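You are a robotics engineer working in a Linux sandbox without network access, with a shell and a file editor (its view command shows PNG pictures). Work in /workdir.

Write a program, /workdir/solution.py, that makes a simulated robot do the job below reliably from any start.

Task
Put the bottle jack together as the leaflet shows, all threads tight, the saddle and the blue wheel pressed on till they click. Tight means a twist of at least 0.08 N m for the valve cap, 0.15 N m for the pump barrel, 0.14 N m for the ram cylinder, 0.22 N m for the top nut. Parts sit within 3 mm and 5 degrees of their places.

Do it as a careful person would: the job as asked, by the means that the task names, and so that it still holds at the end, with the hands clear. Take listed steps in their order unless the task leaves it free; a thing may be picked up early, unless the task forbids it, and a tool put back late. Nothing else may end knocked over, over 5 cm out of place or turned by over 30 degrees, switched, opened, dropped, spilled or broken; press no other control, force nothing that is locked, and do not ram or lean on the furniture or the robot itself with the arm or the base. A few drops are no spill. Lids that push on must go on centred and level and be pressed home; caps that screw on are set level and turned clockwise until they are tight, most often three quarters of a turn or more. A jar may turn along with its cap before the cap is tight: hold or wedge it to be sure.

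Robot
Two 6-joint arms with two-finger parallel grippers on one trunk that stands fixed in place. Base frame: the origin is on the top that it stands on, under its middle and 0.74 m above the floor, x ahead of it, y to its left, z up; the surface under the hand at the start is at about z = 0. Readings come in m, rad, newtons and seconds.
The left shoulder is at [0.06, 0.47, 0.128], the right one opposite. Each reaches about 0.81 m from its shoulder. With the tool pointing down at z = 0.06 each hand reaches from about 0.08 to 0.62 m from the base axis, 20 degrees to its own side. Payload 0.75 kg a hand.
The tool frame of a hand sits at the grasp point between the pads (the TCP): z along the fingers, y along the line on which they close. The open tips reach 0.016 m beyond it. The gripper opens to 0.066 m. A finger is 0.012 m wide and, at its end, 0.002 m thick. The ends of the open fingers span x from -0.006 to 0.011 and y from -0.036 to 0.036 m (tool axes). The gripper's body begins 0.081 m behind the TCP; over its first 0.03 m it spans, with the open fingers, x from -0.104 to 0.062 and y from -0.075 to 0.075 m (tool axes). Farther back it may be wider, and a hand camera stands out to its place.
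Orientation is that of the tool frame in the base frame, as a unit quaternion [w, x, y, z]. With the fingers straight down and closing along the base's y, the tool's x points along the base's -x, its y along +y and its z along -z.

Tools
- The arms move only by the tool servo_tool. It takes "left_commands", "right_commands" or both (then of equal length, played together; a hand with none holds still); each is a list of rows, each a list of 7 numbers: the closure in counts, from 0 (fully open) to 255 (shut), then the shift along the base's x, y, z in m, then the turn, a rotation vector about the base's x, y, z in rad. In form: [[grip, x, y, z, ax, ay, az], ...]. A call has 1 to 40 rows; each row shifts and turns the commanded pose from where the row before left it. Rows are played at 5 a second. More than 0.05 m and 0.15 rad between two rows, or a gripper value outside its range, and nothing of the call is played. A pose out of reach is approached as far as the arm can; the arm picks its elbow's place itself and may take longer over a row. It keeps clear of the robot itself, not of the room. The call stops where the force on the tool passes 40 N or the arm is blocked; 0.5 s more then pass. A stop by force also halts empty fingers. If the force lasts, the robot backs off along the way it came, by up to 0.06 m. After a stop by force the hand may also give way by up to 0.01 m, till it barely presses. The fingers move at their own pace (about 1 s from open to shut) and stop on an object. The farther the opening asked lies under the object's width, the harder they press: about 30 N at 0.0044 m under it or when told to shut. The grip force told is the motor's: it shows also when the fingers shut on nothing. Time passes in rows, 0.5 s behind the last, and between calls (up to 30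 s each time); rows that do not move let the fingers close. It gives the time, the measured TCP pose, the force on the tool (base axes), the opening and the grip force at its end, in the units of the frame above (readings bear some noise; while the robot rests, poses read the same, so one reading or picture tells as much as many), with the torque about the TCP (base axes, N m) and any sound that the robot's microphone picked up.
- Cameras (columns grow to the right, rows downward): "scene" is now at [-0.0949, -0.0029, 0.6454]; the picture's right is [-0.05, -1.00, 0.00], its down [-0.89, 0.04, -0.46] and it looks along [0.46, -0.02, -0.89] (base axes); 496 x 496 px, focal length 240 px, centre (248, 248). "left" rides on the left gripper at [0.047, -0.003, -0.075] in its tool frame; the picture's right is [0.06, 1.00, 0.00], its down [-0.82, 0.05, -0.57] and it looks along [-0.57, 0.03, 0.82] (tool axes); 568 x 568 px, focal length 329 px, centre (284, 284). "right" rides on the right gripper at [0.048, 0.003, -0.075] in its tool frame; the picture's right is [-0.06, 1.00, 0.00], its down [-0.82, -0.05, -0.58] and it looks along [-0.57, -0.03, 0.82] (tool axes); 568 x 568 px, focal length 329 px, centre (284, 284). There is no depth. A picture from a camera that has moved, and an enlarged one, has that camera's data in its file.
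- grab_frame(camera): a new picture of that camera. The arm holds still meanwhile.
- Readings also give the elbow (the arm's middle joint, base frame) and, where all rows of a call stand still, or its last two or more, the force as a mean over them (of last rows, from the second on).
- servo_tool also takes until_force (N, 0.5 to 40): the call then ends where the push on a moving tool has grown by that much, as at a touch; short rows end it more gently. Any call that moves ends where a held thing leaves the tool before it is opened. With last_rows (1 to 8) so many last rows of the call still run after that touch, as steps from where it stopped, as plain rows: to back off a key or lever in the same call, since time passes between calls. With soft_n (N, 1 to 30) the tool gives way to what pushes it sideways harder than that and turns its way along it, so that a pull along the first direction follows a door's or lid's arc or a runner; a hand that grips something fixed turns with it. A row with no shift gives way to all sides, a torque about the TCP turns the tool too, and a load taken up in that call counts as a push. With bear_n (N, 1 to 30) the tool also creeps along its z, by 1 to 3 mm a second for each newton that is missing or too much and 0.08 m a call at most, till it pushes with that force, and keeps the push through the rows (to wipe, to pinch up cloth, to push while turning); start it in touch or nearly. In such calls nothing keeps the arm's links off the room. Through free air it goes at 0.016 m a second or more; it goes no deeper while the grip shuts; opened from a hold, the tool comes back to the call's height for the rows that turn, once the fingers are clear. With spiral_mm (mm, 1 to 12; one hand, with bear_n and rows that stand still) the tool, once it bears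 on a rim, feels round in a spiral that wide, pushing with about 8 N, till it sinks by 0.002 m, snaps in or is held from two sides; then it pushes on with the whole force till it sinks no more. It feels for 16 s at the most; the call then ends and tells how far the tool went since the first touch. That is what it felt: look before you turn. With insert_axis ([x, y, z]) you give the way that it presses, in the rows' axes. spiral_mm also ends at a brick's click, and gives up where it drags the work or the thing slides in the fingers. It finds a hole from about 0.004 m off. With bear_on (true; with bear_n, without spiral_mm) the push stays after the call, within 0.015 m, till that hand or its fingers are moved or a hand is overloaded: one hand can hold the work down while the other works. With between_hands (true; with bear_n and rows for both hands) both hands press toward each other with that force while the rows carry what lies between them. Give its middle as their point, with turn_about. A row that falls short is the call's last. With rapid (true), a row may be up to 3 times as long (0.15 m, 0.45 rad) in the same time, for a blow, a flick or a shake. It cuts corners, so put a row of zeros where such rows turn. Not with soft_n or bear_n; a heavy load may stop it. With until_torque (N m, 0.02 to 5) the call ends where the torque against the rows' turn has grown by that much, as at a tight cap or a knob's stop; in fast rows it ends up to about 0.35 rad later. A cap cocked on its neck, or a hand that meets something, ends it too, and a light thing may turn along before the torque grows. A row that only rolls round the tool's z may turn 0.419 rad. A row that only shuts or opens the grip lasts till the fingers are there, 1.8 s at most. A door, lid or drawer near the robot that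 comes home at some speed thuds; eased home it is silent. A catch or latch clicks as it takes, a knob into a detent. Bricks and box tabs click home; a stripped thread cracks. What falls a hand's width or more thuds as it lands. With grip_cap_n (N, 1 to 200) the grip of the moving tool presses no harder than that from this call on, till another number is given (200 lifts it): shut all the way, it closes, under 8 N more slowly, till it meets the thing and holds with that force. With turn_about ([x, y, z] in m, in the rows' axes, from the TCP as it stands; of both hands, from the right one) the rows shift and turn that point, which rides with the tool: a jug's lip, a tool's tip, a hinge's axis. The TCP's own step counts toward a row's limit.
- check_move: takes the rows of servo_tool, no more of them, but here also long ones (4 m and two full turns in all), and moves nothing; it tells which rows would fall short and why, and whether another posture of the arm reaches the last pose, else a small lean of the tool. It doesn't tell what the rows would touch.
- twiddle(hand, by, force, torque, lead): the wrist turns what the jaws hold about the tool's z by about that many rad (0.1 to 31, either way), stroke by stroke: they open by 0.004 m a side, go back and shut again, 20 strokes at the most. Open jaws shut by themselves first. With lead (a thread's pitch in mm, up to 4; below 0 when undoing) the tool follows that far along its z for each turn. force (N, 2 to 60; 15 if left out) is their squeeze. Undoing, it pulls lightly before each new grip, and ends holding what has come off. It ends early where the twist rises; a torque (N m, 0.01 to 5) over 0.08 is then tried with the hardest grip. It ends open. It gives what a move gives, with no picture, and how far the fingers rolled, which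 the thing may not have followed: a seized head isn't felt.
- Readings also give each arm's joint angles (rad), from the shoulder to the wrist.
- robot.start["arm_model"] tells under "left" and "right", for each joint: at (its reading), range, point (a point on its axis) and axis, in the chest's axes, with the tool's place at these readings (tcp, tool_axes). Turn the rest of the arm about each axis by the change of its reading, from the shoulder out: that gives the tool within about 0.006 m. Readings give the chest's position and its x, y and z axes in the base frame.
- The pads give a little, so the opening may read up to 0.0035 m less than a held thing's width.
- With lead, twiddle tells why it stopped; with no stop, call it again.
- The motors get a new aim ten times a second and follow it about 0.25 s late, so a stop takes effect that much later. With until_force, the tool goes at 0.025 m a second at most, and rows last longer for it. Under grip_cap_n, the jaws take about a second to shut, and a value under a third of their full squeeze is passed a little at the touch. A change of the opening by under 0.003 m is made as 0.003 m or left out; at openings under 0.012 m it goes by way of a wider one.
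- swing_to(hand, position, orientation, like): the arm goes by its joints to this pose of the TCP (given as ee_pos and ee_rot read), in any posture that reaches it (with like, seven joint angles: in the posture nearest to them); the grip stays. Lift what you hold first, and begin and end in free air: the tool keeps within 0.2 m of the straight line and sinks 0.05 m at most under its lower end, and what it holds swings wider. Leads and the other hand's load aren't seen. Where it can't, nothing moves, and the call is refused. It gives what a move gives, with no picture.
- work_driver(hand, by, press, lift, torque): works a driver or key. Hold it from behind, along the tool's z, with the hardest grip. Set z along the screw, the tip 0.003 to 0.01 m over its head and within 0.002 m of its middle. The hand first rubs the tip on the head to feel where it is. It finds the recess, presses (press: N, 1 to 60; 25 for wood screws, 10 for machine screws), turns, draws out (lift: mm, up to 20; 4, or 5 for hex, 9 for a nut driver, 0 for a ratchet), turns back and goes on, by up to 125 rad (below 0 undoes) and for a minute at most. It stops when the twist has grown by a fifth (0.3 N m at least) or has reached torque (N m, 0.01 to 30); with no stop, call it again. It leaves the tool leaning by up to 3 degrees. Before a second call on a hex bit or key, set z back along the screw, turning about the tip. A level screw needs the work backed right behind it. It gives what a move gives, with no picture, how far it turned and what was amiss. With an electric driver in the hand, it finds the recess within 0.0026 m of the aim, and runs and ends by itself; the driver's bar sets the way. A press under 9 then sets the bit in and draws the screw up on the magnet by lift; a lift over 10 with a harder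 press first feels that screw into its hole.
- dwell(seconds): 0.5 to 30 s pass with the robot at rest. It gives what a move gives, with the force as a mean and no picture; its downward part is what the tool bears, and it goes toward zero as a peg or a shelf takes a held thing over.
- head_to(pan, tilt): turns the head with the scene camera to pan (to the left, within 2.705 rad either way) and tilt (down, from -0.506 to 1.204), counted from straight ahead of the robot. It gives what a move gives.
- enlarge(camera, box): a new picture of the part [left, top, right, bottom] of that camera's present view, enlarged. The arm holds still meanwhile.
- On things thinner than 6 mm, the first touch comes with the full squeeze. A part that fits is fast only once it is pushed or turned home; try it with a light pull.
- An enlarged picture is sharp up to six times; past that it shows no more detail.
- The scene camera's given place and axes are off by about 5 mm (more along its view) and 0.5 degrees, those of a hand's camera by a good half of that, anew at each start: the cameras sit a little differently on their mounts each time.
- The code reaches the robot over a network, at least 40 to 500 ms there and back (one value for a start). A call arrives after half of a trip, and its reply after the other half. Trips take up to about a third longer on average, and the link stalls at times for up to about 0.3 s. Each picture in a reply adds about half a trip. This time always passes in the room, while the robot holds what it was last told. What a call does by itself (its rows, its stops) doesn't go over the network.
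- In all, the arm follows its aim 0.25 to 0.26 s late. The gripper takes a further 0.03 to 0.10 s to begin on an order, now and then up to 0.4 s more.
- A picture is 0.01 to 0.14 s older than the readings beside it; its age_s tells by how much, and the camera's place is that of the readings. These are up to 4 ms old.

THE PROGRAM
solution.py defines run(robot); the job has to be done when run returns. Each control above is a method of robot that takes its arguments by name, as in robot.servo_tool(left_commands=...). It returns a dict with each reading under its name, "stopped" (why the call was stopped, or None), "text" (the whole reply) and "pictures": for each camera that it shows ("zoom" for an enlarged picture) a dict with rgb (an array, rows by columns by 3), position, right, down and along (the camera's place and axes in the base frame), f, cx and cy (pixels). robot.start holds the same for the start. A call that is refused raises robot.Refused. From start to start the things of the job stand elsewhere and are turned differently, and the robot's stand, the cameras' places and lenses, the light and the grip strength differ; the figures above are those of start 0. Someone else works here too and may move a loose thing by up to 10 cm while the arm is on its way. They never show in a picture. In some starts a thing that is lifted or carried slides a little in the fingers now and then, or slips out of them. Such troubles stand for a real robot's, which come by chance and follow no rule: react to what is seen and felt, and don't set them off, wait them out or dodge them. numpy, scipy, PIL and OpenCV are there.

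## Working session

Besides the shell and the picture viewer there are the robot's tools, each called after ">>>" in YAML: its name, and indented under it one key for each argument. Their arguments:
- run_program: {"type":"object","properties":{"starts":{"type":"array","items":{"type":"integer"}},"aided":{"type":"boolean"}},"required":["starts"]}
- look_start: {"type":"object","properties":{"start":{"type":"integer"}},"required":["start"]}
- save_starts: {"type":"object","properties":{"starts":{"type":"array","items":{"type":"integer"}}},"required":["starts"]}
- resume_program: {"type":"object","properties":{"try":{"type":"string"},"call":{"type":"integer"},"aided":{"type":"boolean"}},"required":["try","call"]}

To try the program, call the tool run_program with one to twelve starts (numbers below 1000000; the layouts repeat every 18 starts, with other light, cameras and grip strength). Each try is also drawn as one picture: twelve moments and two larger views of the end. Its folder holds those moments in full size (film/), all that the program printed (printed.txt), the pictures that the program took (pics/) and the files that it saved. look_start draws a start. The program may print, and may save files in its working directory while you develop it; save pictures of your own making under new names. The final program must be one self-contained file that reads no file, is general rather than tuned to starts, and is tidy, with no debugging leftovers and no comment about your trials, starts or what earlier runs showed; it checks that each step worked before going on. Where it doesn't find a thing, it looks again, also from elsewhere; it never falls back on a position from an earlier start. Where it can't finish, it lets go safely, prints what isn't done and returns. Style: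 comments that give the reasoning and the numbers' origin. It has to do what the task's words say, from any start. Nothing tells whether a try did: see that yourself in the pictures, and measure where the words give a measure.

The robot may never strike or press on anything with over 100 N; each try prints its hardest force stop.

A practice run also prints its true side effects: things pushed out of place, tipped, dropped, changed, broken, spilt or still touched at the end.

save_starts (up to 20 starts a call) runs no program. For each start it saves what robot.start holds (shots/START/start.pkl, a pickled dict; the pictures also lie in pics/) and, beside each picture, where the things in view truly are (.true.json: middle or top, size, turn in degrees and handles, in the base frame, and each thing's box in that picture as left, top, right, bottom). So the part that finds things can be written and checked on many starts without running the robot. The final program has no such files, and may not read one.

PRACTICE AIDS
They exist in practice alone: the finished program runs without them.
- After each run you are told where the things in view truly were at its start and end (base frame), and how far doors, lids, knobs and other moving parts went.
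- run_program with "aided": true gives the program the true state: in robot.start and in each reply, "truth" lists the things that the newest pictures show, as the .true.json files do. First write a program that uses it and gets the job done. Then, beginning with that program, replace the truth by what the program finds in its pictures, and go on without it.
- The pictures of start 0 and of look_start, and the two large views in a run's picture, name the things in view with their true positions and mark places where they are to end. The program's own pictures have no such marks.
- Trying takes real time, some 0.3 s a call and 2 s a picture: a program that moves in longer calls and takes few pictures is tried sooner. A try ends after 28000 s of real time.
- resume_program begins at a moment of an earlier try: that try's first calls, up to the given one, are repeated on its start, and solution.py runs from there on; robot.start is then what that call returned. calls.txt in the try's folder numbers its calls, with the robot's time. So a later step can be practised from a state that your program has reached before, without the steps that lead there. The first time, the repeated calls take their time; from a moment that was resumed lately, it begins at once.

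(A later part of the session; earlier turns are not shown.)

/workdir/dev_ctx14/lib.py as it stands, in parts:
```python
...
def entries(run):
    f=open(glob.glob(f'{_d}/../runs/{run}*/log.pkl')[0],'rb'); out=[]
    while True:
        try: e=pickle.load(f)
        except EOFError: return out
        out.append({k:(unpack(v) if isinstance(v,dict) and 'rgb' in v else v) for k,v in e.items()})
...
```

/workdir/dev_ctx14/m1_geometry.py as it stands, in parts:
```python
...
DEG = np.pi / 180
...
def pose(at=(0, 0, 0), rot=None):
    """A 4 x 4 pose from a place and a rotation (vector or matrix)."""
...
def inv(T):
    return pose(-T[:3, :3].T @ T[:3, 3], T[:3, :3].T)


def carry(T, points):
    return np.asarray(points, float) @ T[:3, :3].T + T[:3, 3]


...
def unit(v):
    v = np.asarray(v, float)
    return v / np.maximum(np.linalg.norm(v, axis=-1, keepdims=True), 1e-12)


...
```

```bash
cd /workdir/dev; grep -v -E "advance|travel|gripped|at hold|let go|saved" ../runs/052_start124/log.txt | cut -c1-190 | awk '/plan washer/{f=1} f' | head -70
```

```text
[129] plan washer 0.647 left tilts [15, 15] to [285.67  56.12  18.  ] cam [0.93 0.25] hold Hold(station=1.5, lean=-0.2617993877991494, aside=0, cant=0, rise=0)
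[132] refind washer 0.926 [-1.43 -1.44  0.  ] -0.037
[147] load washer False 26.700 (np.float64(0.02), array([ 0.44, -0.05,  0.13,  0.  , -0.02, -0.  ])) (np.float64(0.39), array([ 1.79, -1.19, -0.03,  0.12, -0.2 , -0.04]))
[147] base 0.582 [ 0.18  0.11  0.44 -0.14 -0.07  0.22]
[153] load washer False 26.700 (np.float64(0.46), array([ 0.06, -0.14, -0.21, -0.02, -0.05,  0.  ])) (np.float64(0.46), array([ 0.29, -0.19, -0.65, -0.14, -0.06,  0.03]))
[153] base 0.573 [-0.04  0.24 -0.09 -0.13 -0.03 -0.08]
[156] wriggle left 12.5 side [-1.   -4.48  0.  ] tilt [-1.08 -0.69  0.43] F [-1.8  2.1  4. ] w 26.7 
[157] bear left 12.5 side [-0.98 -4.6   0.  ] tilt [-1.23 -0.62  0.45] F [-1.84  2.01  4.38] w 26.7 
[158] wriggle on left 12.8 side [1.23 1.16 0.  ] tilt [-0.13  0.23  0.68] F [-0.7  0.3  1.1] w 26.7 
[159] bear left 12.4 side [ 2.42 -0.34  0.  ] tilt [-0.61  0.2   0.65] F [-0.02  0.28  4.79] w 26.7 
[160] wriggle on left 12.5 side [-1.03  1.88  0.  ] tilt [0.39 0.07 0.49] F [-1.1  0.9  1. ] w 26.7 
[161] bear left 11.1 side [0.6 0.4 0. ] tilt [-0.01  0.17  0.56] F [-0.77  1.59  4.2 ] w 26.7 
[162] bear left 11.0 side [0.49 0.6  0.  ] tilt [-0.01  0.17  0.56] F [-1.45  1.71  4.24] w 26.7 
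[163] wriggle on left 11.2 side [-0.46  0.33  0.  ] tilt [ 0.15 -0.02  0.39] F [ 0.9 -2.   1.4] w 26.4 
[164] bear left 10.5 side [ 0.13 -0.24  0.  ] tilt [-0.22 -0.02  0.34] F [ 0.67 -0.47  5.39] w 26.4 
[165] bear left 10.5 side [ 0.03 -0.14  0.  ] tilt [-0.22 -0.02  0.34] F [ 0.51 -0.97  4.22] w 26.4 
[166] RESULT washer TROUBLE 0.000 the washer does not go in [([63.0, -3.0, 31.0], 12, -129.0)]
[179] refresh True []
[179] stock []
[182] load washer True 26.400 (np.float64(0.05), array([-0.07,  0.03, -0.14,  0.01,  0.  , -0.  ])) (np.float64(0.3), array([-0.62,  0.15, -0.75,  0.36, 10.39, -0.12]))
[186] put left -0.4 side [ 0.89 -0.85  0.  ] tilt [-0.17 -0.17  0.03] F [-2.46  1.9   3.04] w 26.4 
[194] measure base 0.673 [-0.34  0.25 -0.38  0.33 -0.35  0.26]
[194] plan washer 0.855 left tilts [15, 15] to [285.09  57.02  18.  ] cam [ 0.93 -0.25] hold Hold(station=1.5, lean=-0.2617993877991494, aside=0, cant=0, rise=0)
[197] refind washer 0.953 [-1.71 -1.19  0.  ] 0.004
[208] load washer False 26.100 (np.float64(-0.03), array([ 0.36,  0.05,  0.18, -0.01, -0.01,  0.  ])) (np.float64(0.44), array([ 1.89, -1.26,  0.26, -0.17, -0.28,  0.05]))
[208] base 0.598 [ 0.56 -0.18  0.34 -0.13 -0.22  0.04]
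[214] load washer False 26.100 (np.float64(0.49), array([ 0.1 , -0.04, -0.13, -0.03, -0.07,  0.01])) (np.float64(0.48), array([ 0.25, -0.08, -0.4 , -0.13, -0.19,  0.03]))
[214] base 0.547 [-0.24 -0.07  0.26 -0.2  -0.17 -0.04]
[217] wriggle left 11.8 side [-1.18 -2.12  0.  ] tilt [-0.85 -0.86  0.04] F [-1.3  0.6 10.1] w 26.1 
[218] bear left 11.9 side [-0.85 -2.43  0.  ] tilt [-0.86 -0.75  0.04] F [-0.42  0.32  4.74] w 26.1 
[219] wriggle on left 12.0 side [0.88 1.83 0.  ] tilt [-0.06 -0.45  0.06] F [-1.3  0.9 -0.2] w 26.1 
[220] bear left 11.7 side [1.88 0.87 0.  ] tilt [-0.3  -0.36  0.09] F [-0.23  0.94  4.24] w 26.1 
[221] wriggle on left 11.6 side [-2.61 -0.51  0.  ] tilt [-0.31 -1.18  0.43] F [-1.8  1.   0.7] w 26.1 
[222] bear left 11.3 side [-1.18 -1.81  0.  ] tilt [-0.65 -0.98  0.59] F [-0.97  1.21  4.49] w 26.1 
[223] wriggle on left 11.6 side [-0.48  0.84  0.  ] tilt [ 0.09 -0.44  0.38] F [-1.9  0.7  0.8] w 26.1 
[224] bear left 10.5 side [ 0.83 -0.24  0.  ] tilt [-0.26 -0.25  0.44] F [-0.26  0.54  4.57] w 26.1 
[225] bear left 10.5 side [ 0.83 -0.34  0.  ] tilt [-0.26 -0.25  0.44] F [-1.19  1.19  4.1 ] w 26.1 
[226] RESULT washer TROUBLE 1.000 the washer does not go in [([62.0, -2.0, 32.0], 4, -173.0)]
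[239] refresh True []
[239] stock []
[242] load washer True 26.100 (np.float64(0.29), array([-0.61,  0.01, -0.3 ,  0.01,  0.04, -0.01])) (np.float64(0.4), array([-0.32, -0.05, -1.2 ,  0.22,  3.93, -0.08]))
[250] put left 4.5 side [ 0.5  -0.63  0.  ] tilt [-0.22 -0.08 -0.01] F [-1.09  0.82  4.11] w 26.1 
[258] measure base 0.671 [-0.47  0.36 -0.38  0.25 -0.25 -0.02]
[258] plan washer 1.066 left tilts [15, 15] to [284.92  57.04  18.  ] cam [-0.93 -0.25] hold Hold(station=1.5, lean=0.2617993877991494, aside=0, cant=0, rise=0)
[262] refind washer 0.642 [-0.71 -1.26  0.  ] 0.000
[272] RESULT washer TROUBLE 0.000 the fingers did not close on the washer None
[285] refresh True []
[285] stock []
[288] measure base 0.680 [ 0.04 -0.46 -0.33  0.13 -0.37 -0.04]
[291] stock []
[291] plan washer 1.420 left tilts [0, 0] to [285.14  56.59  18.  ] cam [ 1. -0.] hold Hold(station=7, lean=0.0, aside=0, cant=0, rise=0)
[294] refind washer 0.916 [-0.01 -0.02  0.  ] 0.161
[307] load washer False 26.100 (np.float64(0.07), array([ 0.24, -0.29,  0.16,  0.03,  0.01, -0.01])) (np.float64(0.27), array([-0.05, -0.99,  0.72,  0.2 , -0.31, -0.05]))
[307] base 0.582 [ 0.42  0.36 -0.32  0.01 -0.13 -0.01]
[313] load washer False 26.100 (np.float64(0.28), array([-0.02, -0.07, -0.18,  0.02, -0.03, -0.  ])) (np.float64(0.31), array([-0.08, -0.08,  0.02,  0.09, -0.26, -0.  ]))
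[313] base 0.586 [ 0.16 -0.08 -0.1  -0.07 -0.21 -0.05]
[318] wriggle left 8.9 side [-0.08  1.6   0.  ] tilt [ 0.41 -0.35 -0.43] F [ 1.8 -0.4  1.7] w 26.1 
[319] bear left 2.6 side [-0.36  1.21  0.  ] tilt [ 0.39 -0.25 -0.25] F [0.3  0.08 2.03] w 26.1 
[320] bear left -0.4 side [-0.24  1.09  0.  ] tilt [ 0.25 -0.17 -0.36] F [0.38 0.29 4.42] w 26.1 
[321] bear left -0.4 side [-0.14  1.09  0.  ] tilt [ 0.25 -0.17 -0.36] F [-0.03  0.87  4.95] w 26.1 
[323] load washer True 26.100 (np.float64(0.34), array([ 0.18, -0.07,  0.19,  0.03, -0.01, -0.  ])) (np.float64(0.37), array([-0.38,  0.04,  1.1 ,  0.11,  0.01,  0.  ]))
[323] washer tilt 0.488
[324] RESULT washer ok 1.000 left -0.513 [([65.0, -0.0, 19.0], 180, -127.0)] 52
[332] load washer True 26.100 (np.float64(0.34), array([-0.03, -0.06, -0.29,  0.01, -0.04, -0.  ])) (np.float64(0.37), array([ 0.35, -0.13, -1.42,  0.05,  1.59, -0.01]))
[332] base 0.563 [-0.07  0.5  -0.14  0.   -0.06  0.23]
[337] load washer True 26.100 (np.float64(0.38), array([ 0.04, -0.05, -0.12,  0.01, -0.02, -0.  ])) (np.float64(0.36), array([ 0.23, -0.09, -0.46,  0.01, -0.05, -0.  ]))
[337] base 0.596 [-0.15  0.01 -0.07 -0.03 -0.17  0.05]
[342] wriggle left 7.1 side [0.61 2.04 0.  ] tilt [ 0.07 -0.34  0.01] F [-1.6  4.2  1.4] w 26.1 
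[343] bear left 2.0 side [0.96 1.41 0.  ] tilt [-0.09 -0.15  0.16] F [0.1  1.45 2.14] w 26.1 
[344] bear left -0.3 side [1.25 1.42 0.  ] tilt [-0.09 -0.16  0.17] F [0.73 0.73 5.4 ] w 26.1 
```

```bash
cd /workdir/dev; cat m3_vision.py; grep -n "def calibrate" -A75 m7_bench.py | head -130
```

```text
# ---------------------------------------------------------------- pictures and edges

class Picture:
    """One picture. T is the camera's pose, with x to the right, y down and z along the view."""

    def __init__(self, shot):
        self.raw = shot["rgb"]  # DEV
        self.rgb = cv2.GaussianBlur(shot["rgb"].astype(np.float32), (0, 0), 0.7)
        self.f, self.centre = shot["f"], np.array([shot["cx"], shot["cy"]]) - 0.5
        axes = Rotation.from_matrix(np.c_[shot["right"], shot["down"], shot["along"]])
        self.T = pose(shot["position"], axes.as_matrix())
        self.size = np.array(self.rgb.shape[1::-1])
        self.hues, self.level = None, 100   # the pixels' classes and the table's brightness, once worked out

    def pixels(self, points):
        """Where points, given in the camera's axes, are in the picture."""
        return points[..., :2] / np.maximum(points[..., 2:], 1e-3) * self.f + self.centre

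    def rays(self, pixels):
        flat = (np.asarray(pixels, float) - self.centre) / self.f
        return unit(np.concatenate([flat, np.ones(flat.shape[:-1] + (1,))], axis=-1))

    def inside(self, pixels, margin=3):
        return np.all((pixels > margin) & (pixels < self.size - 1 - margin), axis=-1)

    def colours(self, pixels):
        pixels = pixels.astype(np.float32)
        return cv2.remap(self.rgb, pixels[..., 0], pixels[..., 1], cv2.INTER_LINEAR,
                         borderMode=cv2.BORDER_REPLICATE)


class Outline:
    """The edges of one body that the camera should see, given what hides it."""

    def __init__(self, pic, solids, T, others=()):
        points, tangents = map(np.vstack, zip(*(s.edges(inv(T)[:3, 3]) for s in solids)))
        seen = carry(T, points)
        at = pic.pixels(seen)
        along = pic.pixels(seen + 0.1 * MM * tangents @ T[:3, :3].T) - at
        # An edge that points at the camera has no direction in the picture.
        keep = np.flatnonzero(pic.inside(at) & (seen[:, 2] > 0.02)
                              & (np.linalg.norm(along, axis=1) > 0.2 * 0.1 * MM * pic.f / seen[:, 2]))
        at, normal = at[keep], unit(along[keep])[:, ::-1] * [1, -1]
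        depth = np.linalg.norm(seen[keep], axis=1)
        aside = normal * (0.25 * MM * pic.f / depth)[:, None]
        bodies = [(solids, T), *others]
        (far0, own0, stuff0, n0), (far1, own1, stuff1, n1) = (
            cast(bodies, pic.rays(at + s * aside)) for s in (-1, 1))
        free0, free1 = far0 > depth - 2.5 * MM, far1 > depth - 2.5 * MM
        # Beside the outline of a round wall, the body itself comes well before the edge.
        visible = ((own0 == 0) & (free1 | free0 & (own1 == 0))) | ((own1 == 0) & free0)
        with np.errstate(invalid="ignore"):
            gap = np.abs(far0 - far1) > 3 * MM
        unlike = stuff0 != stuff1
        crease = np.sum(n0 * n1, axis=1) < np.cos(25 * DEG)
        use = visible & (unlike | gap | crease)
        self.index, self.points, self.normal = keep[use], points[keep[use]], normal[use]
        self.sides = np.c_[stuff0, stuff1][use]
        # Faces of one stuff differ by shading alone, which is less sure than a change of stuff.
        self.weight = np.where(unlike, 1.0, np.where(gap, 0.6, 0.35))[use]


def contrast(pic, outline, at, reach):
    """How much of an edge there is at each step across the outline, within reach pixels.
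    Shadows change brightness but hardly the hue, so a change of hue counts more."""
    steps = np.arange(-reach - 1, reach + 2)
    across = at[:, None] + steps[:, None] * outline.normal[:, None]
    along = (outline.normal[:, ::-1] * [1, -1])[:, None]
    rgb = sum(pic.colours(across + k * along) for k in (-1.2, 0, 1.2)) / 3
    change = (rgb[:, 2:] - rgb[:, :-2]) / 2
    mean = cv2.blur(rgb, (7, 1))[:, 1:-1]
    level = np.linalg.norm(mean, axis=2) + 25
    bright = np.sum(change * unit(mean), axis=2)
    hue = change - bright[..., None] * unit(mean)
    strength = np.sqrt(bright ** 2 + 6 * np.sum(hue ** 2, axis=2)) / level
    # Where red paint meets anything else, the redness must change the right way.
    sign = (outline.sides[:, 1] == RED).astype(float) - (outline.sides[:, 0] == RED)
    redder = 4 * (hue[..., 0] - hue[..., 1]) * sign[:, None] / level
    return np.where(sign[:, None] != 0, np.clip(np.minimum(strength, redder), 0, None), strength)


def nearest_edges(strength, spread):
    """For each row the offset of the best edge, favouring near ones, and how sure it is."""
    reach = strength.shape[1] // 2
    left, mid, right = strength[:, :-2], strength[:, 1:-1], strength[:, 2:]
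    steps = np.arange(1 - reach, reach)
    sure = mid / (mid + 0.04)
    merit = np.where((mid > left) & (mid >= right), sure * np.exp(-0.5 * (steps / spread) ** 2), 0)
    k = np.arange(len(mid)), merit.argmax(axis=1)
    fine = 0.5 * (left[k] - right[k]) / np.minimum(left[k] - 2 * mid[k] + right[k], -1e-9)
    return steps[k[1]] + np.clip(fine, -0.5, 0.5), np.where(merit[k] > 0, sure[k], 0) ** 2


def fit(pic, solids, T, doubt, others=(), reach=6, prior=None, axes=np.eye(4)):
    """Fit a body's pose in the camera's axes to the edges in the picture. doubt holds the standard
    deviations of its prior pose along and about axes, a frame given in its own. Gives the pose, the
    share of the outline that lies on edges, and the 6 x 6 information that the picture gave."""
    prior = T if prior is None else prior
    change = step_map(axes)
    stiff = change.T @ np.diag(1 / np.square(doubt)) @ change
    info, share = np.zeros((6, 6)), 0.0
    for n, spread in enumerate(np.geomspace(max(reach / 2, 1.5), 1.5, 6)):
        if n % 3 == 0:
            outline = Outline(pic, solids, T, others)
            if len(outline.points) < 12:
                return T, 0.0, info
        at = pic.pixels(carry(T, outline.points))
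        offset, sure = nearest_edges(contrast(pic, outline, at, int(2 * spread) + 2), spread)
        goal = np.sum(at * outline.normal, axis=1) + offset
        for _ in range(3):
            seen = carry(T, outline.points)
            miss = goal - np.sum(pic.pixels(seen) * outline.normal, axis=1)
            lever = np.c_[outline.normal, -np.sum(outline.normal * seen[:, :2], axis=1) / seen[:, 2]]
            lever = (lever * pic.f / seen[:, 2:]) @ T[:3, :3]
            J = np.c_[lever, np.cross(outline.points, lever)]
            # Neighbouring points err alike, so each counts as if it were unsure by 1.3 pixels and 0.3 mm.
            unsure = 1.3 ** 2 + (0.3 * MM * pic.f / seen[:, 2]) ** 2
            w = outline.weight * sure / (1 + (miss / (0.55 * spread)) ** 2) ** 2 / unsure
            info = (J.T * w) @ J
            T = nudged(T, np.linalg.solve(info + stiff, (J.T * w) @ miss + stiff @ step_between(T, prior)))
        share = np.sum(outline.weight * np.sqrt(sure) * (np.abs(miss) < 1.3)) / np.sum(outline.weight)
    return T, share, info


def mosaic(shots):
    """One picture from enlarged parts of the same view."""
    cx, cy = max(s["cx"] for s in shots), max(s["cy"] for s in shots)
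    corners = [(round(cx - s["cx"]), round(cy - s["cy"])) for s in shots]
    h, w = shots[0]["rgb"].shape[:2]
    rgb = np.zeros((max(y for _, y in corners) + h, max(x for x, _ in corners) + w, 3), np.uint8)
    for (x, y), shot in zip(corners, shots):
        rgb[y:y + h, x:x + w] = shot["rgb"]
    return Picture({**shots[0], "rgb": rgb, "cx": cx, "cy": cy})
357:    def calibrate(self):
358-        """Look at the base from several sides with each hand, and work out the arms' errors from that."""
359-        views, cost, place = [], 0, 0
360-        for arm in self.arms.values():
361-            for q in self.telling_views(arm, 7):
362-                self.travel(arm, q, margin=0.045)
363-                pic = arm.look()
364-                share, seen, info = self.base_in(pic, arm)
365-                log("view", arm.side, share, q, pic=pic, seen=seen)
366-                if share < 0.5:
367-                    self.park(arm)
368-                    self.find_base(self.overview()[1])
369-                    continue
370-                # The joints' readings have steps of 1.5 mrad, which bounds what a view can tell.
371-                floor = step_map(inv(seen)) @ np.diag([0.3 * MM] * 3 + [0.0012] * 3)
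372-                weights = np.linalg.cholesky(np.linalg.inv(np.linalg.inv(info) + floor @ floor.T)).T
373-                result = self.solve_arms(views + [(arm, arm.read, seen, weights, place)])
374-                if result[2] > cost + 80:   # far more than the six numbers of a view may add: the base was moved
375-                    place += 1
376-                    result = self.solve_arms(views + [(arm, arm.read, seen, weights, place)])
377-                views.append((arm, arm.read, seen, weights, place))
378-                errors, bases, cost = result
379-                self.base.T = bases[-1]
380-                for each in self.arms.values():
381-                    each.offsets, each.mount, each.shoulder = with_errors(each, errors[each])
382-                log("  cost", cost, place, arm.offsets / DEG, errors[arm][6:] * 1e3, self.base.T[:2, 3] * 1e3, yaw_of(self.base.T) / DEG)
383-            self.park(arm)
384-            if sum(view[0] is arm for view in views) < 4:
385-                raise Trouble("the %s hand does not see the base well" % arm.side)
```

```bash
cd /workdir/dev; cat > /tmp/t.py <<'F'
from lib import *
for run in ('052_start124','052_start120','052_start111','052_start75','052_start110','052_start73','052_start85','052_start88'):
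    E=entries(run); out=[]
    for i,e in enumerate(E[:-1]):
        if e['text'].startswith('load washer') and E[i+1]['text'].startswith('base ') and 'Tc' in E[i+1]:
            b=E[i+1]; W=inv(e['mount'])@e['seen']; mine=carry(inv(b['Tc'])@W,[0,0,0.0012])
            tb=[t for t in e['truth'] if t['name']=='jack base']; tw=[t for t in e['truth'] if 'washer' in t['name']]
            if not tb or not tw: continue
            B=pose([*tb[0]['centre'][:2],0],Z*tb[0]['yaw']*DEG)
            true=carry(inv(B),tw[0]['centre'])
            R=(inv(b['Tc'])@inv(e['mount']))[:3,:3]
            d=(true-mine)*1e3
            out.append('%d h%.0f lean%.0f err(tool-ish x,y,up) %.1f %.1f %.1f tilt %s'%(e['call'],true[2]*1e3-31,np.degrees(np.arcsin(R[2,0])),d[:2]@unit(R[:2,0]),d[:2]@unit(R[:2,1]),d[2],tw[0]['tilt']))
    print(run); print('\n'.join(out[:8]))
print(tw[0],tb[0])
F
python3 - < /tmp/t.py
```

```text
052_start124
147 h42 lean-15 err(tool-ish x,y,up) -0.1 -0.4 0.7 tilt 2
153 h12 lean-15 err(tool-ish x,y,up) -0.4 -0.4 0.3 tilt 0
208 h40 lean-14 err(tool-ish x,y,up) -0.4 -0.5 0.4 tilt 2
214 h13 lean-15 err(tool-ish x,y,up) -0.5 0.3 1.1 tilt 0
307 h38 lean-0 err(tool-ish x,y,up) -0.3 0.1 0.1 tilt 179
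313 h14 lean-0 err(tool-ish x,y,up) -0.1 0.1 0.9 tilt 180
332 h30 lean-0 err(tool-ish x,y,up) 0.6 1.1 0.5 tilt 180
337 h22 lean0 err(tool-ish x,y,up) 0.3 0.8 0.6 tilt 179
052_start120
169 h33 lean2 err(tool-ish x,y,up) -0.1 -0.1 -0.9 tilt 2
177 h12 lean-0 err(tool-ish x,y,up) -0.1 0.0 -1.0 tilt 0
266 h26 lean1 err(tool-ish x,y,up) 1.0 -0.3 0.4 tilt 40
272 h20 lean0 err(tool-ish x,y,up) 0.7 0.3 1.0 tilt 41
052_start111
73 h34 lean1 err(tool-ish x,y,up) 0.5 0.7 -0.6 tilt 2
84 h14 lean-0 err(tool-ish x,y,up) -0.1 0.0 0.4 tilt 0
102 h26 lean0 err(tool-ish x,y,up) -0.2 0.3 -0.9 tilt 4
112 h11 lean-0 err(tool-ish x,y,up) -0.2 0.5 -0.7 tilt 4
128 h26 lean-0 err(tool-ish x,y,up) -0.1 1.0 -0.0 tilt 3
134 h13 lean-0 err(tool-ish x,y,up) 0.1 0.4 -0.6 tilt 3
150 h24 lean0 err(tool-ish x,y,up) 0.1 1.1 -1.1 tilt 8
159 h13 lean-0 err(tool-ish x,y,up) 0.1 0.6 -0.8 tilt 8
052_start75
69 h20 lean0 err(tool-ish x,y,up) 0.6 0.3 0.4 tilt 1
75 h17 lean0 err(tool-ish x,y,up) 0.1 0.2 1.0 tilt 1
132 h35 lean-13 err(tool-ish x,y,up) -0.9 -0.5 0.0 tilt 2
138 h13 lean-15 err(tool-ish x,y,up) -0.6 0.4 0.2 tilt 0
152 h28 lean-14 err(tool-ish x,y,up) -0.7 0.2 -0.2 tilt 2
160 h12 lean-15 err(tool-ish x,y,up) -0.8 -0.5 -0.4 tilt 2
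185 h29 lean-14 err(tool-ish x,y,up) -1.1 0.0 0.1 tilt 2
191 h21 lean-14 err(tool-ish x,y,up) -0.5 0.0 -0.5 tilt 2
052_start110
161 h39 lean1 err(tool-ish x,y,up) 0.4 -0.6 0.7 tilt 1
172 h11 lean-0 err(tool-ish x,y,up) 0.1 -0.7 -0.2 tilt 0
186 h27 lean-0 err(tool-ish x,y,up) 0.6 -0.4 0.7 tilt 0
194 h17 lean0 err(tool-ish x,y,up) 0.4 0.3 1.0 tilt 0
213 h30 lean0 err(tool-ish x,y,up) 0.2 -0.2 0.9 tilt 1
222 h14 lean-0 err(tool-ish x,y,up) 0.7 -0.5 0.2 tilt 0
239 h41 lean-7 err(tool-ish x,y,up) 0.8 0.0 0.9 tilt 3
247 h14 lean-8 err(tool-ish x,y,up) 0.9 -0.5 0.3 tilt 3
052_start73
69 h34 lean-16 err(tool-ish x,y,up) -1.0 0.1 -0.3 tilt 1
78 h12 lean-15 err(tool-ish x,y,up) -0.4 -0.2 -0.5 tilt 0
94 h40 lean-26 err(tool-ish x,y,up) -0.7 -0.4 0.0 tilt 3
103 h13 lean-24 err(tool-ish x,y,up) 0.3 -0.7 0.0 tilt 1
119 h28 lean-24 err(tool-ish x,y,up) 0.9 -0.1 1.7 tilt 2
126 h15 lean-25 err(tool-ish x,y,up) 1.6 -0.4 0.8 tilt 2
143 h29 lean-25 err(tool-ish x,y,up) 1.3 0.2 0.9 tilt 1
150 h14 lean-24 err(tool-ish x,y,up) 0.9 -0.6 0.9 tilt 0
052_start85
152 h38 lean-14 err(tool-ish x,y,up) -0.1 -0.4 0.1 tilt 1
158 h10 lean-15 err(tool-ish x,y,up) 0.0 -0.0 0.7 tilt 0
175 h29 lean-15 err(tool-ish x,y,up) 0.6 0.3 -0.1 tilt 6
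180 h14 lean-15 err(tool-ish x,y,up) 1.5 0.5 -0.2 tilt 6
198 h31 lean-14 err(tool-ish x,y,up) 5.4 2.8 0.6 tilt 3
206 h12 lean-15 err(tool-ish x,y,up) 5.0 3.2 0.9 tilt 4
263 h27 lean-15 err(tool-ish x,y,up) -1.5 0.3 0.1 tilt 0
270 h13 lean-15 err(tool-ish x,y,up) -0.9 0.4 0.1 tilt 0
052_start88
117 h40 lean2 err(tool-ish x,y,up) -0.4 -0.5 0.4 tilt 2
124 h12 lean-0 err(tool-ish x,y,up) -0.8 -0.4 0.1 tilt 0
140 h29 lean5 err(tool-ish x,y,up) -0.5 1.1 0.3 tilt 5
{'name': 'copper washer', 'centre': [0.295, -0.03, 0.06], 'size': [0.027, 0.027, 0.002], 'yaw': 97.0, 'tilt': 5, 'foot_top_z': [0.058, 0.062]} {'name': 'jack base', 'centre': [0.287, 0.038, 0.051], 'size': [0.174, 0.094, 0.102], 'yaw': -82.0, 'tilt': 0, 'foot_top_z': [0.0, 0.102]}
```

```bash
cd /workdir/dev; grep -E "^\[(14[6-9]|15[0-6]|20[89]|21[0-7])\]" ../runs/052_start124/log.txt | cut -c1-170; ls ../runs/052_start124/pics | awk -F_ '$1>=150 && $1<=230' | grep png | tr '\n' ' '; cat v.py; sed -n 165,168p ../runs/052_start124/calls.txt | cut -c1-200
```

```text
[147] load washer False 26.700 (np.float64(0.02), array([ 0.44, -0.05,  0.13,  0.  , -0.02, -0.  ])) (np.float64(0.39), array([ 1.79, -1.19, -0.03,  0.12, -0.2 , -0.04]))
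[147] base 0.582 [ 0.18  0.11  0.44 -0.14 -0.07  0.22]
[148] advance left 38.8 side [0.03 5.46 0.  ] tilt [0.3  0.36 0.24] F [-0.3 -0.2  1.9] w 26.7 
[149] advance left 31.8 side [-0.33  3.42  0.  ] tilt [ 0.46  0.05 -0.16] F [-1.1  2.2  1.1] w 26.7 
[150] advance left 26.9 side [0.07 1.44 0.  ] tilt [ 0.43  0.15 -0.13] F [-1.5  1.6  1. ] w 26.7 
[151] advance left 22.5 side [-0.79  1.29  0.  ] tilt [-0.01 -0.01 -0.14] F [ 0.6 -0.6  1.1] w 26.7 
[153] load washer False 26.700 (np.float64(0.46), array([ 0.06, -0.14, -0.21, -0.02, -0.05,  0.  ])) (np.float64(0.46), array([ 0.29, -0.19, -0.65, -0.14, -0.06,  0.03]))
[153] base 0.573 [-0.04  0.24 -0.09 -0.13 -0.03 -0.08]
[154] advance left 18.3 side [-0.75  4.02  0.  ] tilt [-0.04  0.32 -0.09] F [ 1.4 -1.9  1.3] w 26.7 
[155] advance left 15.3 side [-0.98  4.01  0.  ] tilt [ 0.32  0.32 -0.13] F [-3.6  5.3  1.1] w 26.7 
[156] wriggle left 12.5 side [-1.   -4.48  0.  ] tilt [-1.08 -0.69  0.43] F [-1.8  2.1  4. ] w 26.7 
[208] load washer False 26.100 (np.float64(-0.03), array([ 0.36,  0.05,  0.18, -0.01, -0.01,  0.  ])) (np.float64(0.44), array([ 1.89, -1.26,  0.26, -0.17, -0.28,  0.05])
[208] base 0.598 [ 0.56 -0.18  0.34 -0.13 -0.22  0.04]
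[209] advance left 40.5 side [1.75 2.97 0.  ] tilt [-0.5   0.3   0.09] F [ 0.3 -0.5  2.5] w 26.1 
[210] advance left 31.7 side [-0.8   1.51  0.  ] tilt [ 0.35 -0.11  0.22] F [-3.2  5.6 -0.8] w 26.1 
[211] advance left 28.1 side [-0.08  0.82  0.  ] tilt [ 0.18  0.11 -0.07] F [ 1.  -0.3  2.4] w 26.1 
[212] advance left 23.6 side [-0.2   0.77  0.  ] tilt [ 0.15  0.11 -0.27] F [0.7 0.5 2.2] w 26.1 
[214] load washer False 26.100 (np.float64(0.49), array([ 0.1 , -0.04, -0.13, -0.03, -0.07,  0.01])) (np.float64(0.48), array([ 0.25, -0.08, -0.4 , -0.13, -0.19,  0.03]))
[214] base 0.547 [-0.24 -0.07  0.26 -0.2  -0.17 -0.04]
[215] advance left 17.0 side [0.03 3.14 0.  ] tilt [0.11 0.27 0.03] F [ 2.2 -4.2  0.8] w 26.1 
[216] advance left 15.4 side [-0.21  2.64  0.  ] tilt [ 0.05 -0.21  0.14] F [-3.7  5.6  0.2] w 26.1 
[217] wriggle left 11.8 side [-1.18 -2.12  0.  ] tilt [-0.85 -0.86  0.04] F [-1.3  0.6 10.1] w 26.1 
153_left.png 157_left.png 173_left.png 179_left.png 194_scene.png 200_scene.png 201_zoom.png 202_zoom.png 203_zoom.png 204_zoom.png 205_zoom.png 206_zoom.png 207_zoom.png 210_left.png 223_left.png 226_left.png """usage: v.py run call[,call...] [size]  -> /tmp/a.png with overlays"""
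from lib import *
def fitted(n): return SHAPE['base']+[s for e in STEPS[:len(STEPS)-n] for s in e.solids]
def draw(e,over=True):
    pic=e['pic']; w=e['text'].split()[0]; B=[]
    if w=='refind': B=[(SHAPE[e['kind']],inv(pic.T)@e['T'])]
    if w=='load': B=[(SHAPE[e['kind']],inv(e['mount'])@e['seen'])]
    if w=='base': B=[(fitted(e['n']),e['Tc'])]
    if w=='seated': B=[(SHAPE[e['kind']],e['Tc']),(fitted(e['n']),e['base'])]
    if w=='stock': B=[(SHAPE[k],inv(pic.T)@T) for k,T,_ in e['things']]
    oth=[(finger_solids(round(e['width']/MM)),inv(e['mount']))] if 'mount' in e else []
    return overlay(pic,B if over else [],others=oth)
if __name__=='__main__':
    E=entries(sys.argv[1]); size=int(sys.argv[3]) if len(sys.argv)>3 else 400; ims=[]; lab=[]
    for c in sys.argv[2].split(','):
        raw=c.endswith('r'); c=c.rstrip('r'); w=c.lstrip('0123456789'); n=int(c[:len(c)-len(w)])
        e=[e for e in E if e['call']==n and 'pic' in e and e['text'].startswith(w)][-1]
        ims.append(cv2.resize(draw(e,not raw),(size,size),interpolation=cv2.INTER_AREA)); lab.append('%d %s'%(n,e['text'][:26]))
    sheet(ims,min(len(ims),max(1,1300//size)),labels=lab)
165 337.6 s servo_tool
166 337.7 s grab_frame
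167 338.4 s servo_tool
168 339.4 s servo_tool
```

```bash
cd /workdir/dev; grep -v -E "travel|let go|saved|stock|refresh" ../runs/052_start120/log.txt | cut -c1-175 | awk '/plan washer/{f=1} f' | head -36; echo; grep -v -E "travel|let go|saved|stock|refresh" ../runs/052_start88/log.txt | cut -c1-175 | awk '/plan washer/{f=1} f' | sed -n 8,24p
```

```text
[148] plan washer 0.759 left tilts [0, 0] to [239.67 -45.11  18.  ] cam [ 1. -0.] hold Hold(station=1.5, lean=0.0, aside=0, cant=0, rise=0)
[151] refind washer 0.953 [4.02 0.99 0.  ] 4.813
[151] plan washer 0.815 left tilts [0, 0] to [239.67 -45.11  18.  ] cam [ 1. -0.] hold Hold(station=1.5, lean=0.0, aside=0, cant=0, rise=0)
[154] refind washer 0.962 [-0.23 -0.99  0.  ] 4.179
[162] at hold [ 0.9   0.26  0.99 -5.33 -0.45  1.42]
[163] gripped 26.500 [-0.    0.3   0.7  -2.92 -2.04  3.32]
[169] load washer False 26.500 (np.float64(0.44), array([-1.25, -0.21,  0.06,  0.02,  0.07,  0.  ])) (np.float64(0.5), array([-1.88, -0.27,  1.09,  0.09, -0.12, -0.  ]))
[169] base 0.598 [ 0.18 -0.62  0.17 -0.13  0.06  0.03]
[170] advance left 44.5 side [-0.01  1.79  0.  ] tilt [-0.3   0.45 -0.17] F [-2.6  4.8  0.3] w 26.5 
[171] advance left 36.2 side [-0.23  1.55  0.  ] tilt [ 0.03 -0.2  -0.18] F [-2.4  9.1 -1.1] w 26.5 
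[172] advance left 32.8 side [-0.08 -0.4   0.  ] tilt [-0.18  0.15 -0.2 ] F [ 0.9 -1.8  2.1] w 26.5 
[173] advance left 29.7 side [ 0.12 -0.45  0.  ] tilt [-0.02 -0.05  0.15] F [-1.   1.6  1.8] w 26.5 
[174] advance left 27.9 side [ 0.35 -0.14  0.  ] tilt [0.03 0.06 0.14] F [ 1.7 -4.4  1.3] w 26.5 
[175] advance left 24.6 side [ 0.19 -0.15  0.  ] tilt [-0.02  0.21  0.  ] F [ 0.9 -2.8  2. ] w 26.5 
[177] load washer False 26.500 (np.float64(0.37), array([-0.04, -0.2 ,  0.34,  0.01,  0.03,  0.  ])) (np.float64(0.41), array([-0.4 , -0.12,  0.93,  0.03,  0.15,  0.01]))
[177] base 0.591 [ 0.2  -0.   -0.69 -0.22  0.08  0.03]
[178] advance left 19.8 side [-1.07  1.58  0.  ] tilt [ 0.14  0.12 -0.07] F [ 1.9 -6.7  0.2] w 26.5 
[179] advance left 17.3 side [-2.21  1.24  0.  ] tilt [-0.16  0.    0.06] F [-2.3  7.8  0.4] w 26.5 
[180] advance left 16.0 side [-0.97 -1.25  0.  ] tilt [-0.12  0.11  0.07] F [-2.9  9.6 -1.3] w 26.5 
[181] wriggle left 9.9 side [-0.5   0.69  0.  ] tilt [ 0.46 -0.02  0.4 ] F [-2.9  5.9  0.5] w 26.2 
[182] bear left 9.6 side [-0.59  0.59  0.  ] tilt [ 0.46 -0.02  0.3 ] F [-2.14  4.64  4.49] w 26.2 
[183] wriggle on left 11.1 side [ 1.59 -0.65  0.  ] tilt [0.54 0.44 0.3 ] F [ 1.  -3.9  2. ] w 25.8 
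[184] bear left 10.6 side [ 2.14 -1.8   0.  ] tilt [0.43 0.75 0.14] F [ 0.68 -2.24  4.42] w 25.8 
[185] bear left 10.6 side [ 2.16 -1.82  0.  ] tilt [0.37 0.9  0.14] F [ 0.32 -1.25  4.9 ] w 25.8 
[186] wriggle on left 10.2 side [1.31 1.48 0.  ] tilt [ 0.31 -0.33 -0.2 ] F [-0.6  0.6  2.7] w 25.8 
[187] bear left 10.1 side [1.51 1.46 0.  ] tilt [ 0.2  -0.28 -0.21] F [ 0.33 -0.65  4.94] w 25.8 
[188] wriggle on left 9.0 side [0.94 1.96 0.  ] tilt [ 0.06 -0.6  -0.21] F [-1.   4.6  0.4] w 25.8 
[189] bear left 8.5 side [2.34 0.98 0.  ] tilt [-0.21 -0.35 -0.32] F [-0.3   3.4   4.95] w 25.8 
[190] RESULT washer TROUBLE 0.000 the washer does not go in [([69.0, -0.0, 29.0], 37, 19.0)]
[206] load washer True 25.800 (np.float64(0.02), array([-0.62, -0.19, -0.2 ,  0.  ,  0.01,  0.  ])) (np.float64(0.47), array([ -2.24,   0.06,  -0.35,   0.07, -26.66,   0.01]))
[211] landed [-23.2   8.7  20.8] [-3.5  -5.54  6.17]
[213] put left 8.4 side [-5.19 -4.75  0.  ] tilt [-0.16 -0.02  0.61] F [-3.1   0.56  4.9 ] w 25.8 
[221] measure base 0.659 [-3.27  1.94 -0.47 -0.38 -0.04  0.95]
[221] plan washer 1.170 left tilts [0, 0] to [239.4  -41.33  18.  ] cam [ 1. -0.] hold Hold(station=1.5, lean=0.0, aside=0, cant=0, rise=0)
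[224] refind washer 0.490 [2.23 1.93 0.  ] -0.000
[227] refind washer 0.595 [-0.01 -1.52  0.  ] 0.000

[119] advance left 38.0 side [-0.32  0.66  0.  ] tilt [0.11 0.01 0.04] F [-1.6  4.8  0.4] w 26.2 
[120] advance left 31.4 side [-0.83  1.19  0.  ] tilt [ 0.05 -0.24 -0.09] F [-0.2 -0.6  2.6] w 26.2 
[121] advance left 29.4 side [ 0.06 -0.8   0.  ] tilt [ 0.17  0.26 -0.06] F [ 0.2 -0.1  1.5] w 26.2 
[122] advance left 24.2 side [-0.83  1.15  0.  ] tilt [ 0.11 -0.15 -0.03] F [-0.7 -1.9  2.6] w 26.2 
[124] load washer False 26.200 (np.float64(0.45), array([-0.1 , -0.13,  0.08,  0.03,  0.01,  0.  ])) (np.float64(0.45), array([-0.29, -0.12,  0.38,  0.18,  0.01,  0.  ]))
[124] base 0.610 [-0.33  0.17 -0.26  0.05 -0.01 -0.05]
[125] advance left 18.2 side [-0.85  3.1   0.  ] tilt [ 0.13 -0.61 -0.  ] F [ 1.9 -5.8  0.9] w 26.2 
[126] advance left 15.4 side [-0.15  1.75  0.  ] tilt [ 0.26 -0.27  0.02] F [-3.1  6.3 -0.4] w 26.2 
[127] wriggle left 7.7 side [0.15 0.11 0.  ] tilt [0.45 0.32 0.02] F [0.3 0.1 2.5] w 26.2 
[128] bear left 5.9 side [-0.16 -0.07  0.  ] tilt [0.44 0.32 0.03] F [-0.66  1.56  3.27] w 26.2 
[129] bear left 5.4 side [-0.07  0.1   0.  ] tilt [0.43 0.48 0.05] F [-0.9   2.24  3.42] w 26.2 
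[130] bear left 4.9 side [-0.07  0.11  0.  ] tilt [0.43 0.48 0.05] F [-0.88  2.57  3.67] w 26.2 
[132] load washer True 26.200 (np.float64(0.27), array([-0.1 ,  0.01, -0.17, -0.  ,  0.01, -0.  ])) (np.float64(0.38), array([ 0.24, -0.1 , -1.82,  0.05, -4.2 ,  0.  ]))
[132] washer tilt 3.709
[133] RESULT washer ok 0.000 left 4.421 [([65.0, -1.0, 24.0], 9, 97.0)] 30
[140] load washer True 26.200 (np.float64(0.35), array([-0.12,  0.01,  0.03,  0.  , -0.01, -0.  ])) (np.float64(0.46), array([ -0.92,  -0.1 ,   1.39,  -0.05, -42.24,  -0.02]))
[140] base 0.661 [ 0.75  0.23 -0.27 -0.02  0.03  0.2 ]
```

```bash
cd /workdir/dev; grep -n -E "washer|FLUSH|RINGS" m7_bench.py m8_plan.py | cut -c1-210; sed -n 1,110p m8_plan.py
```

```text
m7_bench.py:280:        rings = [thing for thing in self.loose if thing.kind in ("seal", "washer") and thing.T[2, 3] > 0.01]
m8_plan.py:10:    "valve": (10.6, [22.5, 13]), "cap": (28.1, [15, 10]), "washer": (26.5, [1.5]), "barrel": (25, [32, 22]),
m8_plan.py:15:RINGS = ("washer", "seal")
m8_plan.py:16:FLUSH = 7   # the place at which a ring is taken from the bare table: the fingertips are level with its underside
m8_plan.py:26:FRAIL = ("washer", "spring", "lever")   # these swivel in the fingers, unfelt, if they are pushed onto a rim with over 4 N
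m8_plan.py:64:    Seat("washer", (*STUD, PLATE), 12.8, short=5),
m8_plan.py:99:    flush = kind in RINGS and T[2, 3] < 0.01
m8_plan.py:104:             for rank, station in enumerate([FLUSH] if flush else HOLDS[kind][1]) for aside in ((WALL, -WALL) if kind == "seal" else (0,))]
m8_plan.py:334:    rings = [thing for thing in bench.loose if thing.kind in RINGS and thing.T[2, 3] > 0.01]
m8_plan.py:388:    rack = next((thing.centre for thing in bench.loose if thing.kind in RINGS), start[:3, 3])


# ---------------------------------------------------------------- where to take hold

PAD = np.array([2, 0, 10]) * MM   # the middle of the pads' flat ends, in the tool's axes

# For each kind: its width between the fingers and the places along its axis at which it may be taken,
# in mm, the best first. They leave the fingertips clear of what the part goes into.
HOLDS = {
    "valve": (10.6, [22.5, 13]), "cap": (28.1, [15, 10]), "washer": (26.5, [1.5]), "barrel": (25, [32, 22]),
    "seal": (4.5, [4]), "cylinder": (30.7, [100, 62]), "ram": (22, [126, 80]), "tank": (49, [72, 50]),
    "nut": (46.2, [14]), "wheel": (24, [11.5, 6]), "saddle": (31, [10.5, 6]), "spring": (22, [14.5, 10]),
    "plunger": (25, [40]), "lever": (15.8, [52]), "pin": (20, [46]), "handle": (22, [95]), "base": (2 * FORK, [40]),
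}
RINGS = ("washer", "seal")
FLUSH = 7   # the place at which a ring is taken from the bare table: the fingertips are level with its underside
# The twist that the task asks for in N m, and the thread's pitch in mm.
SCREWED = {"cap": (0.08, 1.5), "barrel": (0.15, 1.5), "cylinder": (0.14, 2), "nut": (0.22, 2)}
# Weight in N and height of its middle in mm, of the parts heavy enough to swivel between the fingers.
HEAVY = {"cylinder": (3.3, 57), "ram": (4.1, 70), "tank": (3.2, 45), "nut": (2.3, 12), "lever": (2.0, 50), "handle": (1.6, 85)}
WALL = 24.6   # a seal squashes in a grip across it, so it is taken by its wall, this many mm from its middle
# A hand that leans outward by more than a finger's back slopes, 26 degrees, gets down beside the cylinder. It has the
# wall, 4 mm wide and 5 high, by two corners then, and the nearer it squeezes along their diagonal the less the wall rolls.
CANT = 38 * DEG
CLICKED = ("wheel", "saddle")
FRAIL = ("washer", "spring", "lever")   # these swivel in the fingers, unfelt, if they are pushed onto a rim with over 4 N
SHORT = ("cap", "nut", "wheel", "saddle", "spring")
# A hold: the place on the part's axis and the hand's lean about the line on which the fingers close; for a seal,
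# how far off its axis the pads are and how the hand leans outward from there; for a part
# that lies too low for the fingertips, how far over its axis the pads' middle is.
Hold = collections.namedtuple("Hold", "station lean aside cant rise", defaults=(0, 0, 0, 0))
# Lines of sight over the part of a hand's picture that the fingers leave free.
SIGHTS = unit([(x, y, 1) for x in np.linspace(-0.75, 0.75, 9) for y in np.linspace(-0.75, -0.05, 5)])


def opening(width):
    """How far the fingers open to leave a part. Inside a seal there is little room, but its wall must be free to tip over."""
    return min(OPEN, width + (0.006 if width < 0.0075 else 0.01))


def stroke(kind):
    """By how much the hand turns to and fro when it screws; beside the barrel the post is in the way."""
    return 0.56 if kind == "barrel" else np.pi / 3


class Seat:
    """A part's place in the base's axes. It comes from the side that way points to, and starts to
    go in depth before it; from clear before it on, the hand is free to go any way. A light push
    leaves it short of its place by the length of a thread or a catch, or, for a thin ring, by what
    the fingertips stand out."""

    def __init__(self, kind, at, depth, clear=0, short=0, axis=Z, way=None, stand_off=0):
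        self.kind, self.T = kind, pose(np.array(at) * MM, swing(Z, axis))
        self.entry = shifted(self.T, axis * stand_off * MM)
        self.depth, self.clear, self.short = depth * MM, max(depth, clear) * MM, short * MM
        self.way = axis if way is None else way
        self.solids = [solid.placed(self.T) for solid in SHAPE[kind]]


# The leaflet's steps 2 to 17.
STEPS = [
    *(Seat("valve", (*port, PLATE), 13.7) for port in PORTS),
    *(Seat("cap", (*port, 23.5), 8.2, 18, short=4.5) for port in PORTS),
    Seat("washer", (*STUD, PLATE), 12.8, short=5),
    Seat("barrel", (*STUD, 20.3), 10.5, short=4.5),
    Seat("seal", (*RING, PLATE), 15, short=15),
    Seat("cylinder", (*RING, PLATE), 11.2, short=6),
    Seat("ram", (*RING, PLATE), 115),
    Seat("tank", (*RING, 23), 30, 141),
    Seat("seal", (*RING, 109), 4.5, 55.5, short=4.5),
    Seat("nut", (*RING, 114.5), 18.5, 50, short=8),
    Seat("wheel", (*WHEEL_STUD, 22.3), 10.4, short=3),
    Seat("saddle", (*RING, 154.5), 9.5, short=3),
    Seat("spring", (*STUD, 56), 5),
    Seat("plunger", (*STUD, 40.5), 20.5, 36),
    Seat("lever", (14, 0, PIVOT[2]), 17.5, axis=X, way=Z, stand_off=3.5),
    Seat("pin", (PIVOT[0], 19.5, PIVOT[2]), 34, axis=-Y),
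    Seat("handle", (83, 0, PIVOT[2]), 38, axis=X),
]


def drawn_back(tool, by):
    return nudged(tool, [0, 0, -by, 0, 0, 0])


def hold_on(hold, roll=0):
    """The tool's pose in a part's axes. With no lean it comes from the part's far end."""
    on_axis = pose((0, 0, hold.station * MM), turn(Z * roll) @ DOWN) @ pose(-X * np.sign(hold.lean) * hold.rise * MM, Y * hold.lean)
    return on_axis @ pose(Y * hold.aside * MM, X * hold.cant) @ pose(-PAD)


def rolls(kind, seated):
    """The turns about its axis at which a part can be held. Only square to the post can the hand work the barrel."""
    return np.arange(0, FULL, HALF if kind == "lever" or kind == "barrel" and seated else FULL / 6 if kind == "nut" else 15 * DEG)


def ways_to_hold(kind, T):
    """The holds on a part that lies at T, each with what it costs to take a lesser place on the part."""
    flush = kind in RINGS and T[2, 3] < 0.01
    rise = 3.5 if kind == "valve" and abs(T[2, 2]) < 0.5 else 0
    # To turn a short part over, the hand has to lean less to the side of its bracket than to that of its camera.
    between_steps = [side * lean for side in (1, -1) for lean in (37.5, 52.5, 127.5, 142.5) if kind in SHORT]
    holds = [(Hold(station, lean * DEG, aside, rise=rise), 0.2 * rank) for lean in sorted([*range(-165, 181, 15), *between_steps], key=abs)
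             for rank, station in enumerate([FLUSH] if flush else HOLDS[kind][1]) for aside in ((WALL, -WALL) if kind == "seal" else (0,))]
    # A canted hand has the middle of the wall 1.3 mm beyond that of its pads, so that the tips stand out little.
    return holds + [(Hold(2.5 + 1.3 * np.cos(CANT), 0, side * (WALL + 1.3 * np.sin(CANT)), side * CANT), 0)
                    for side in (1, -1) if kind == "seal" and not flush]


class Site:
```

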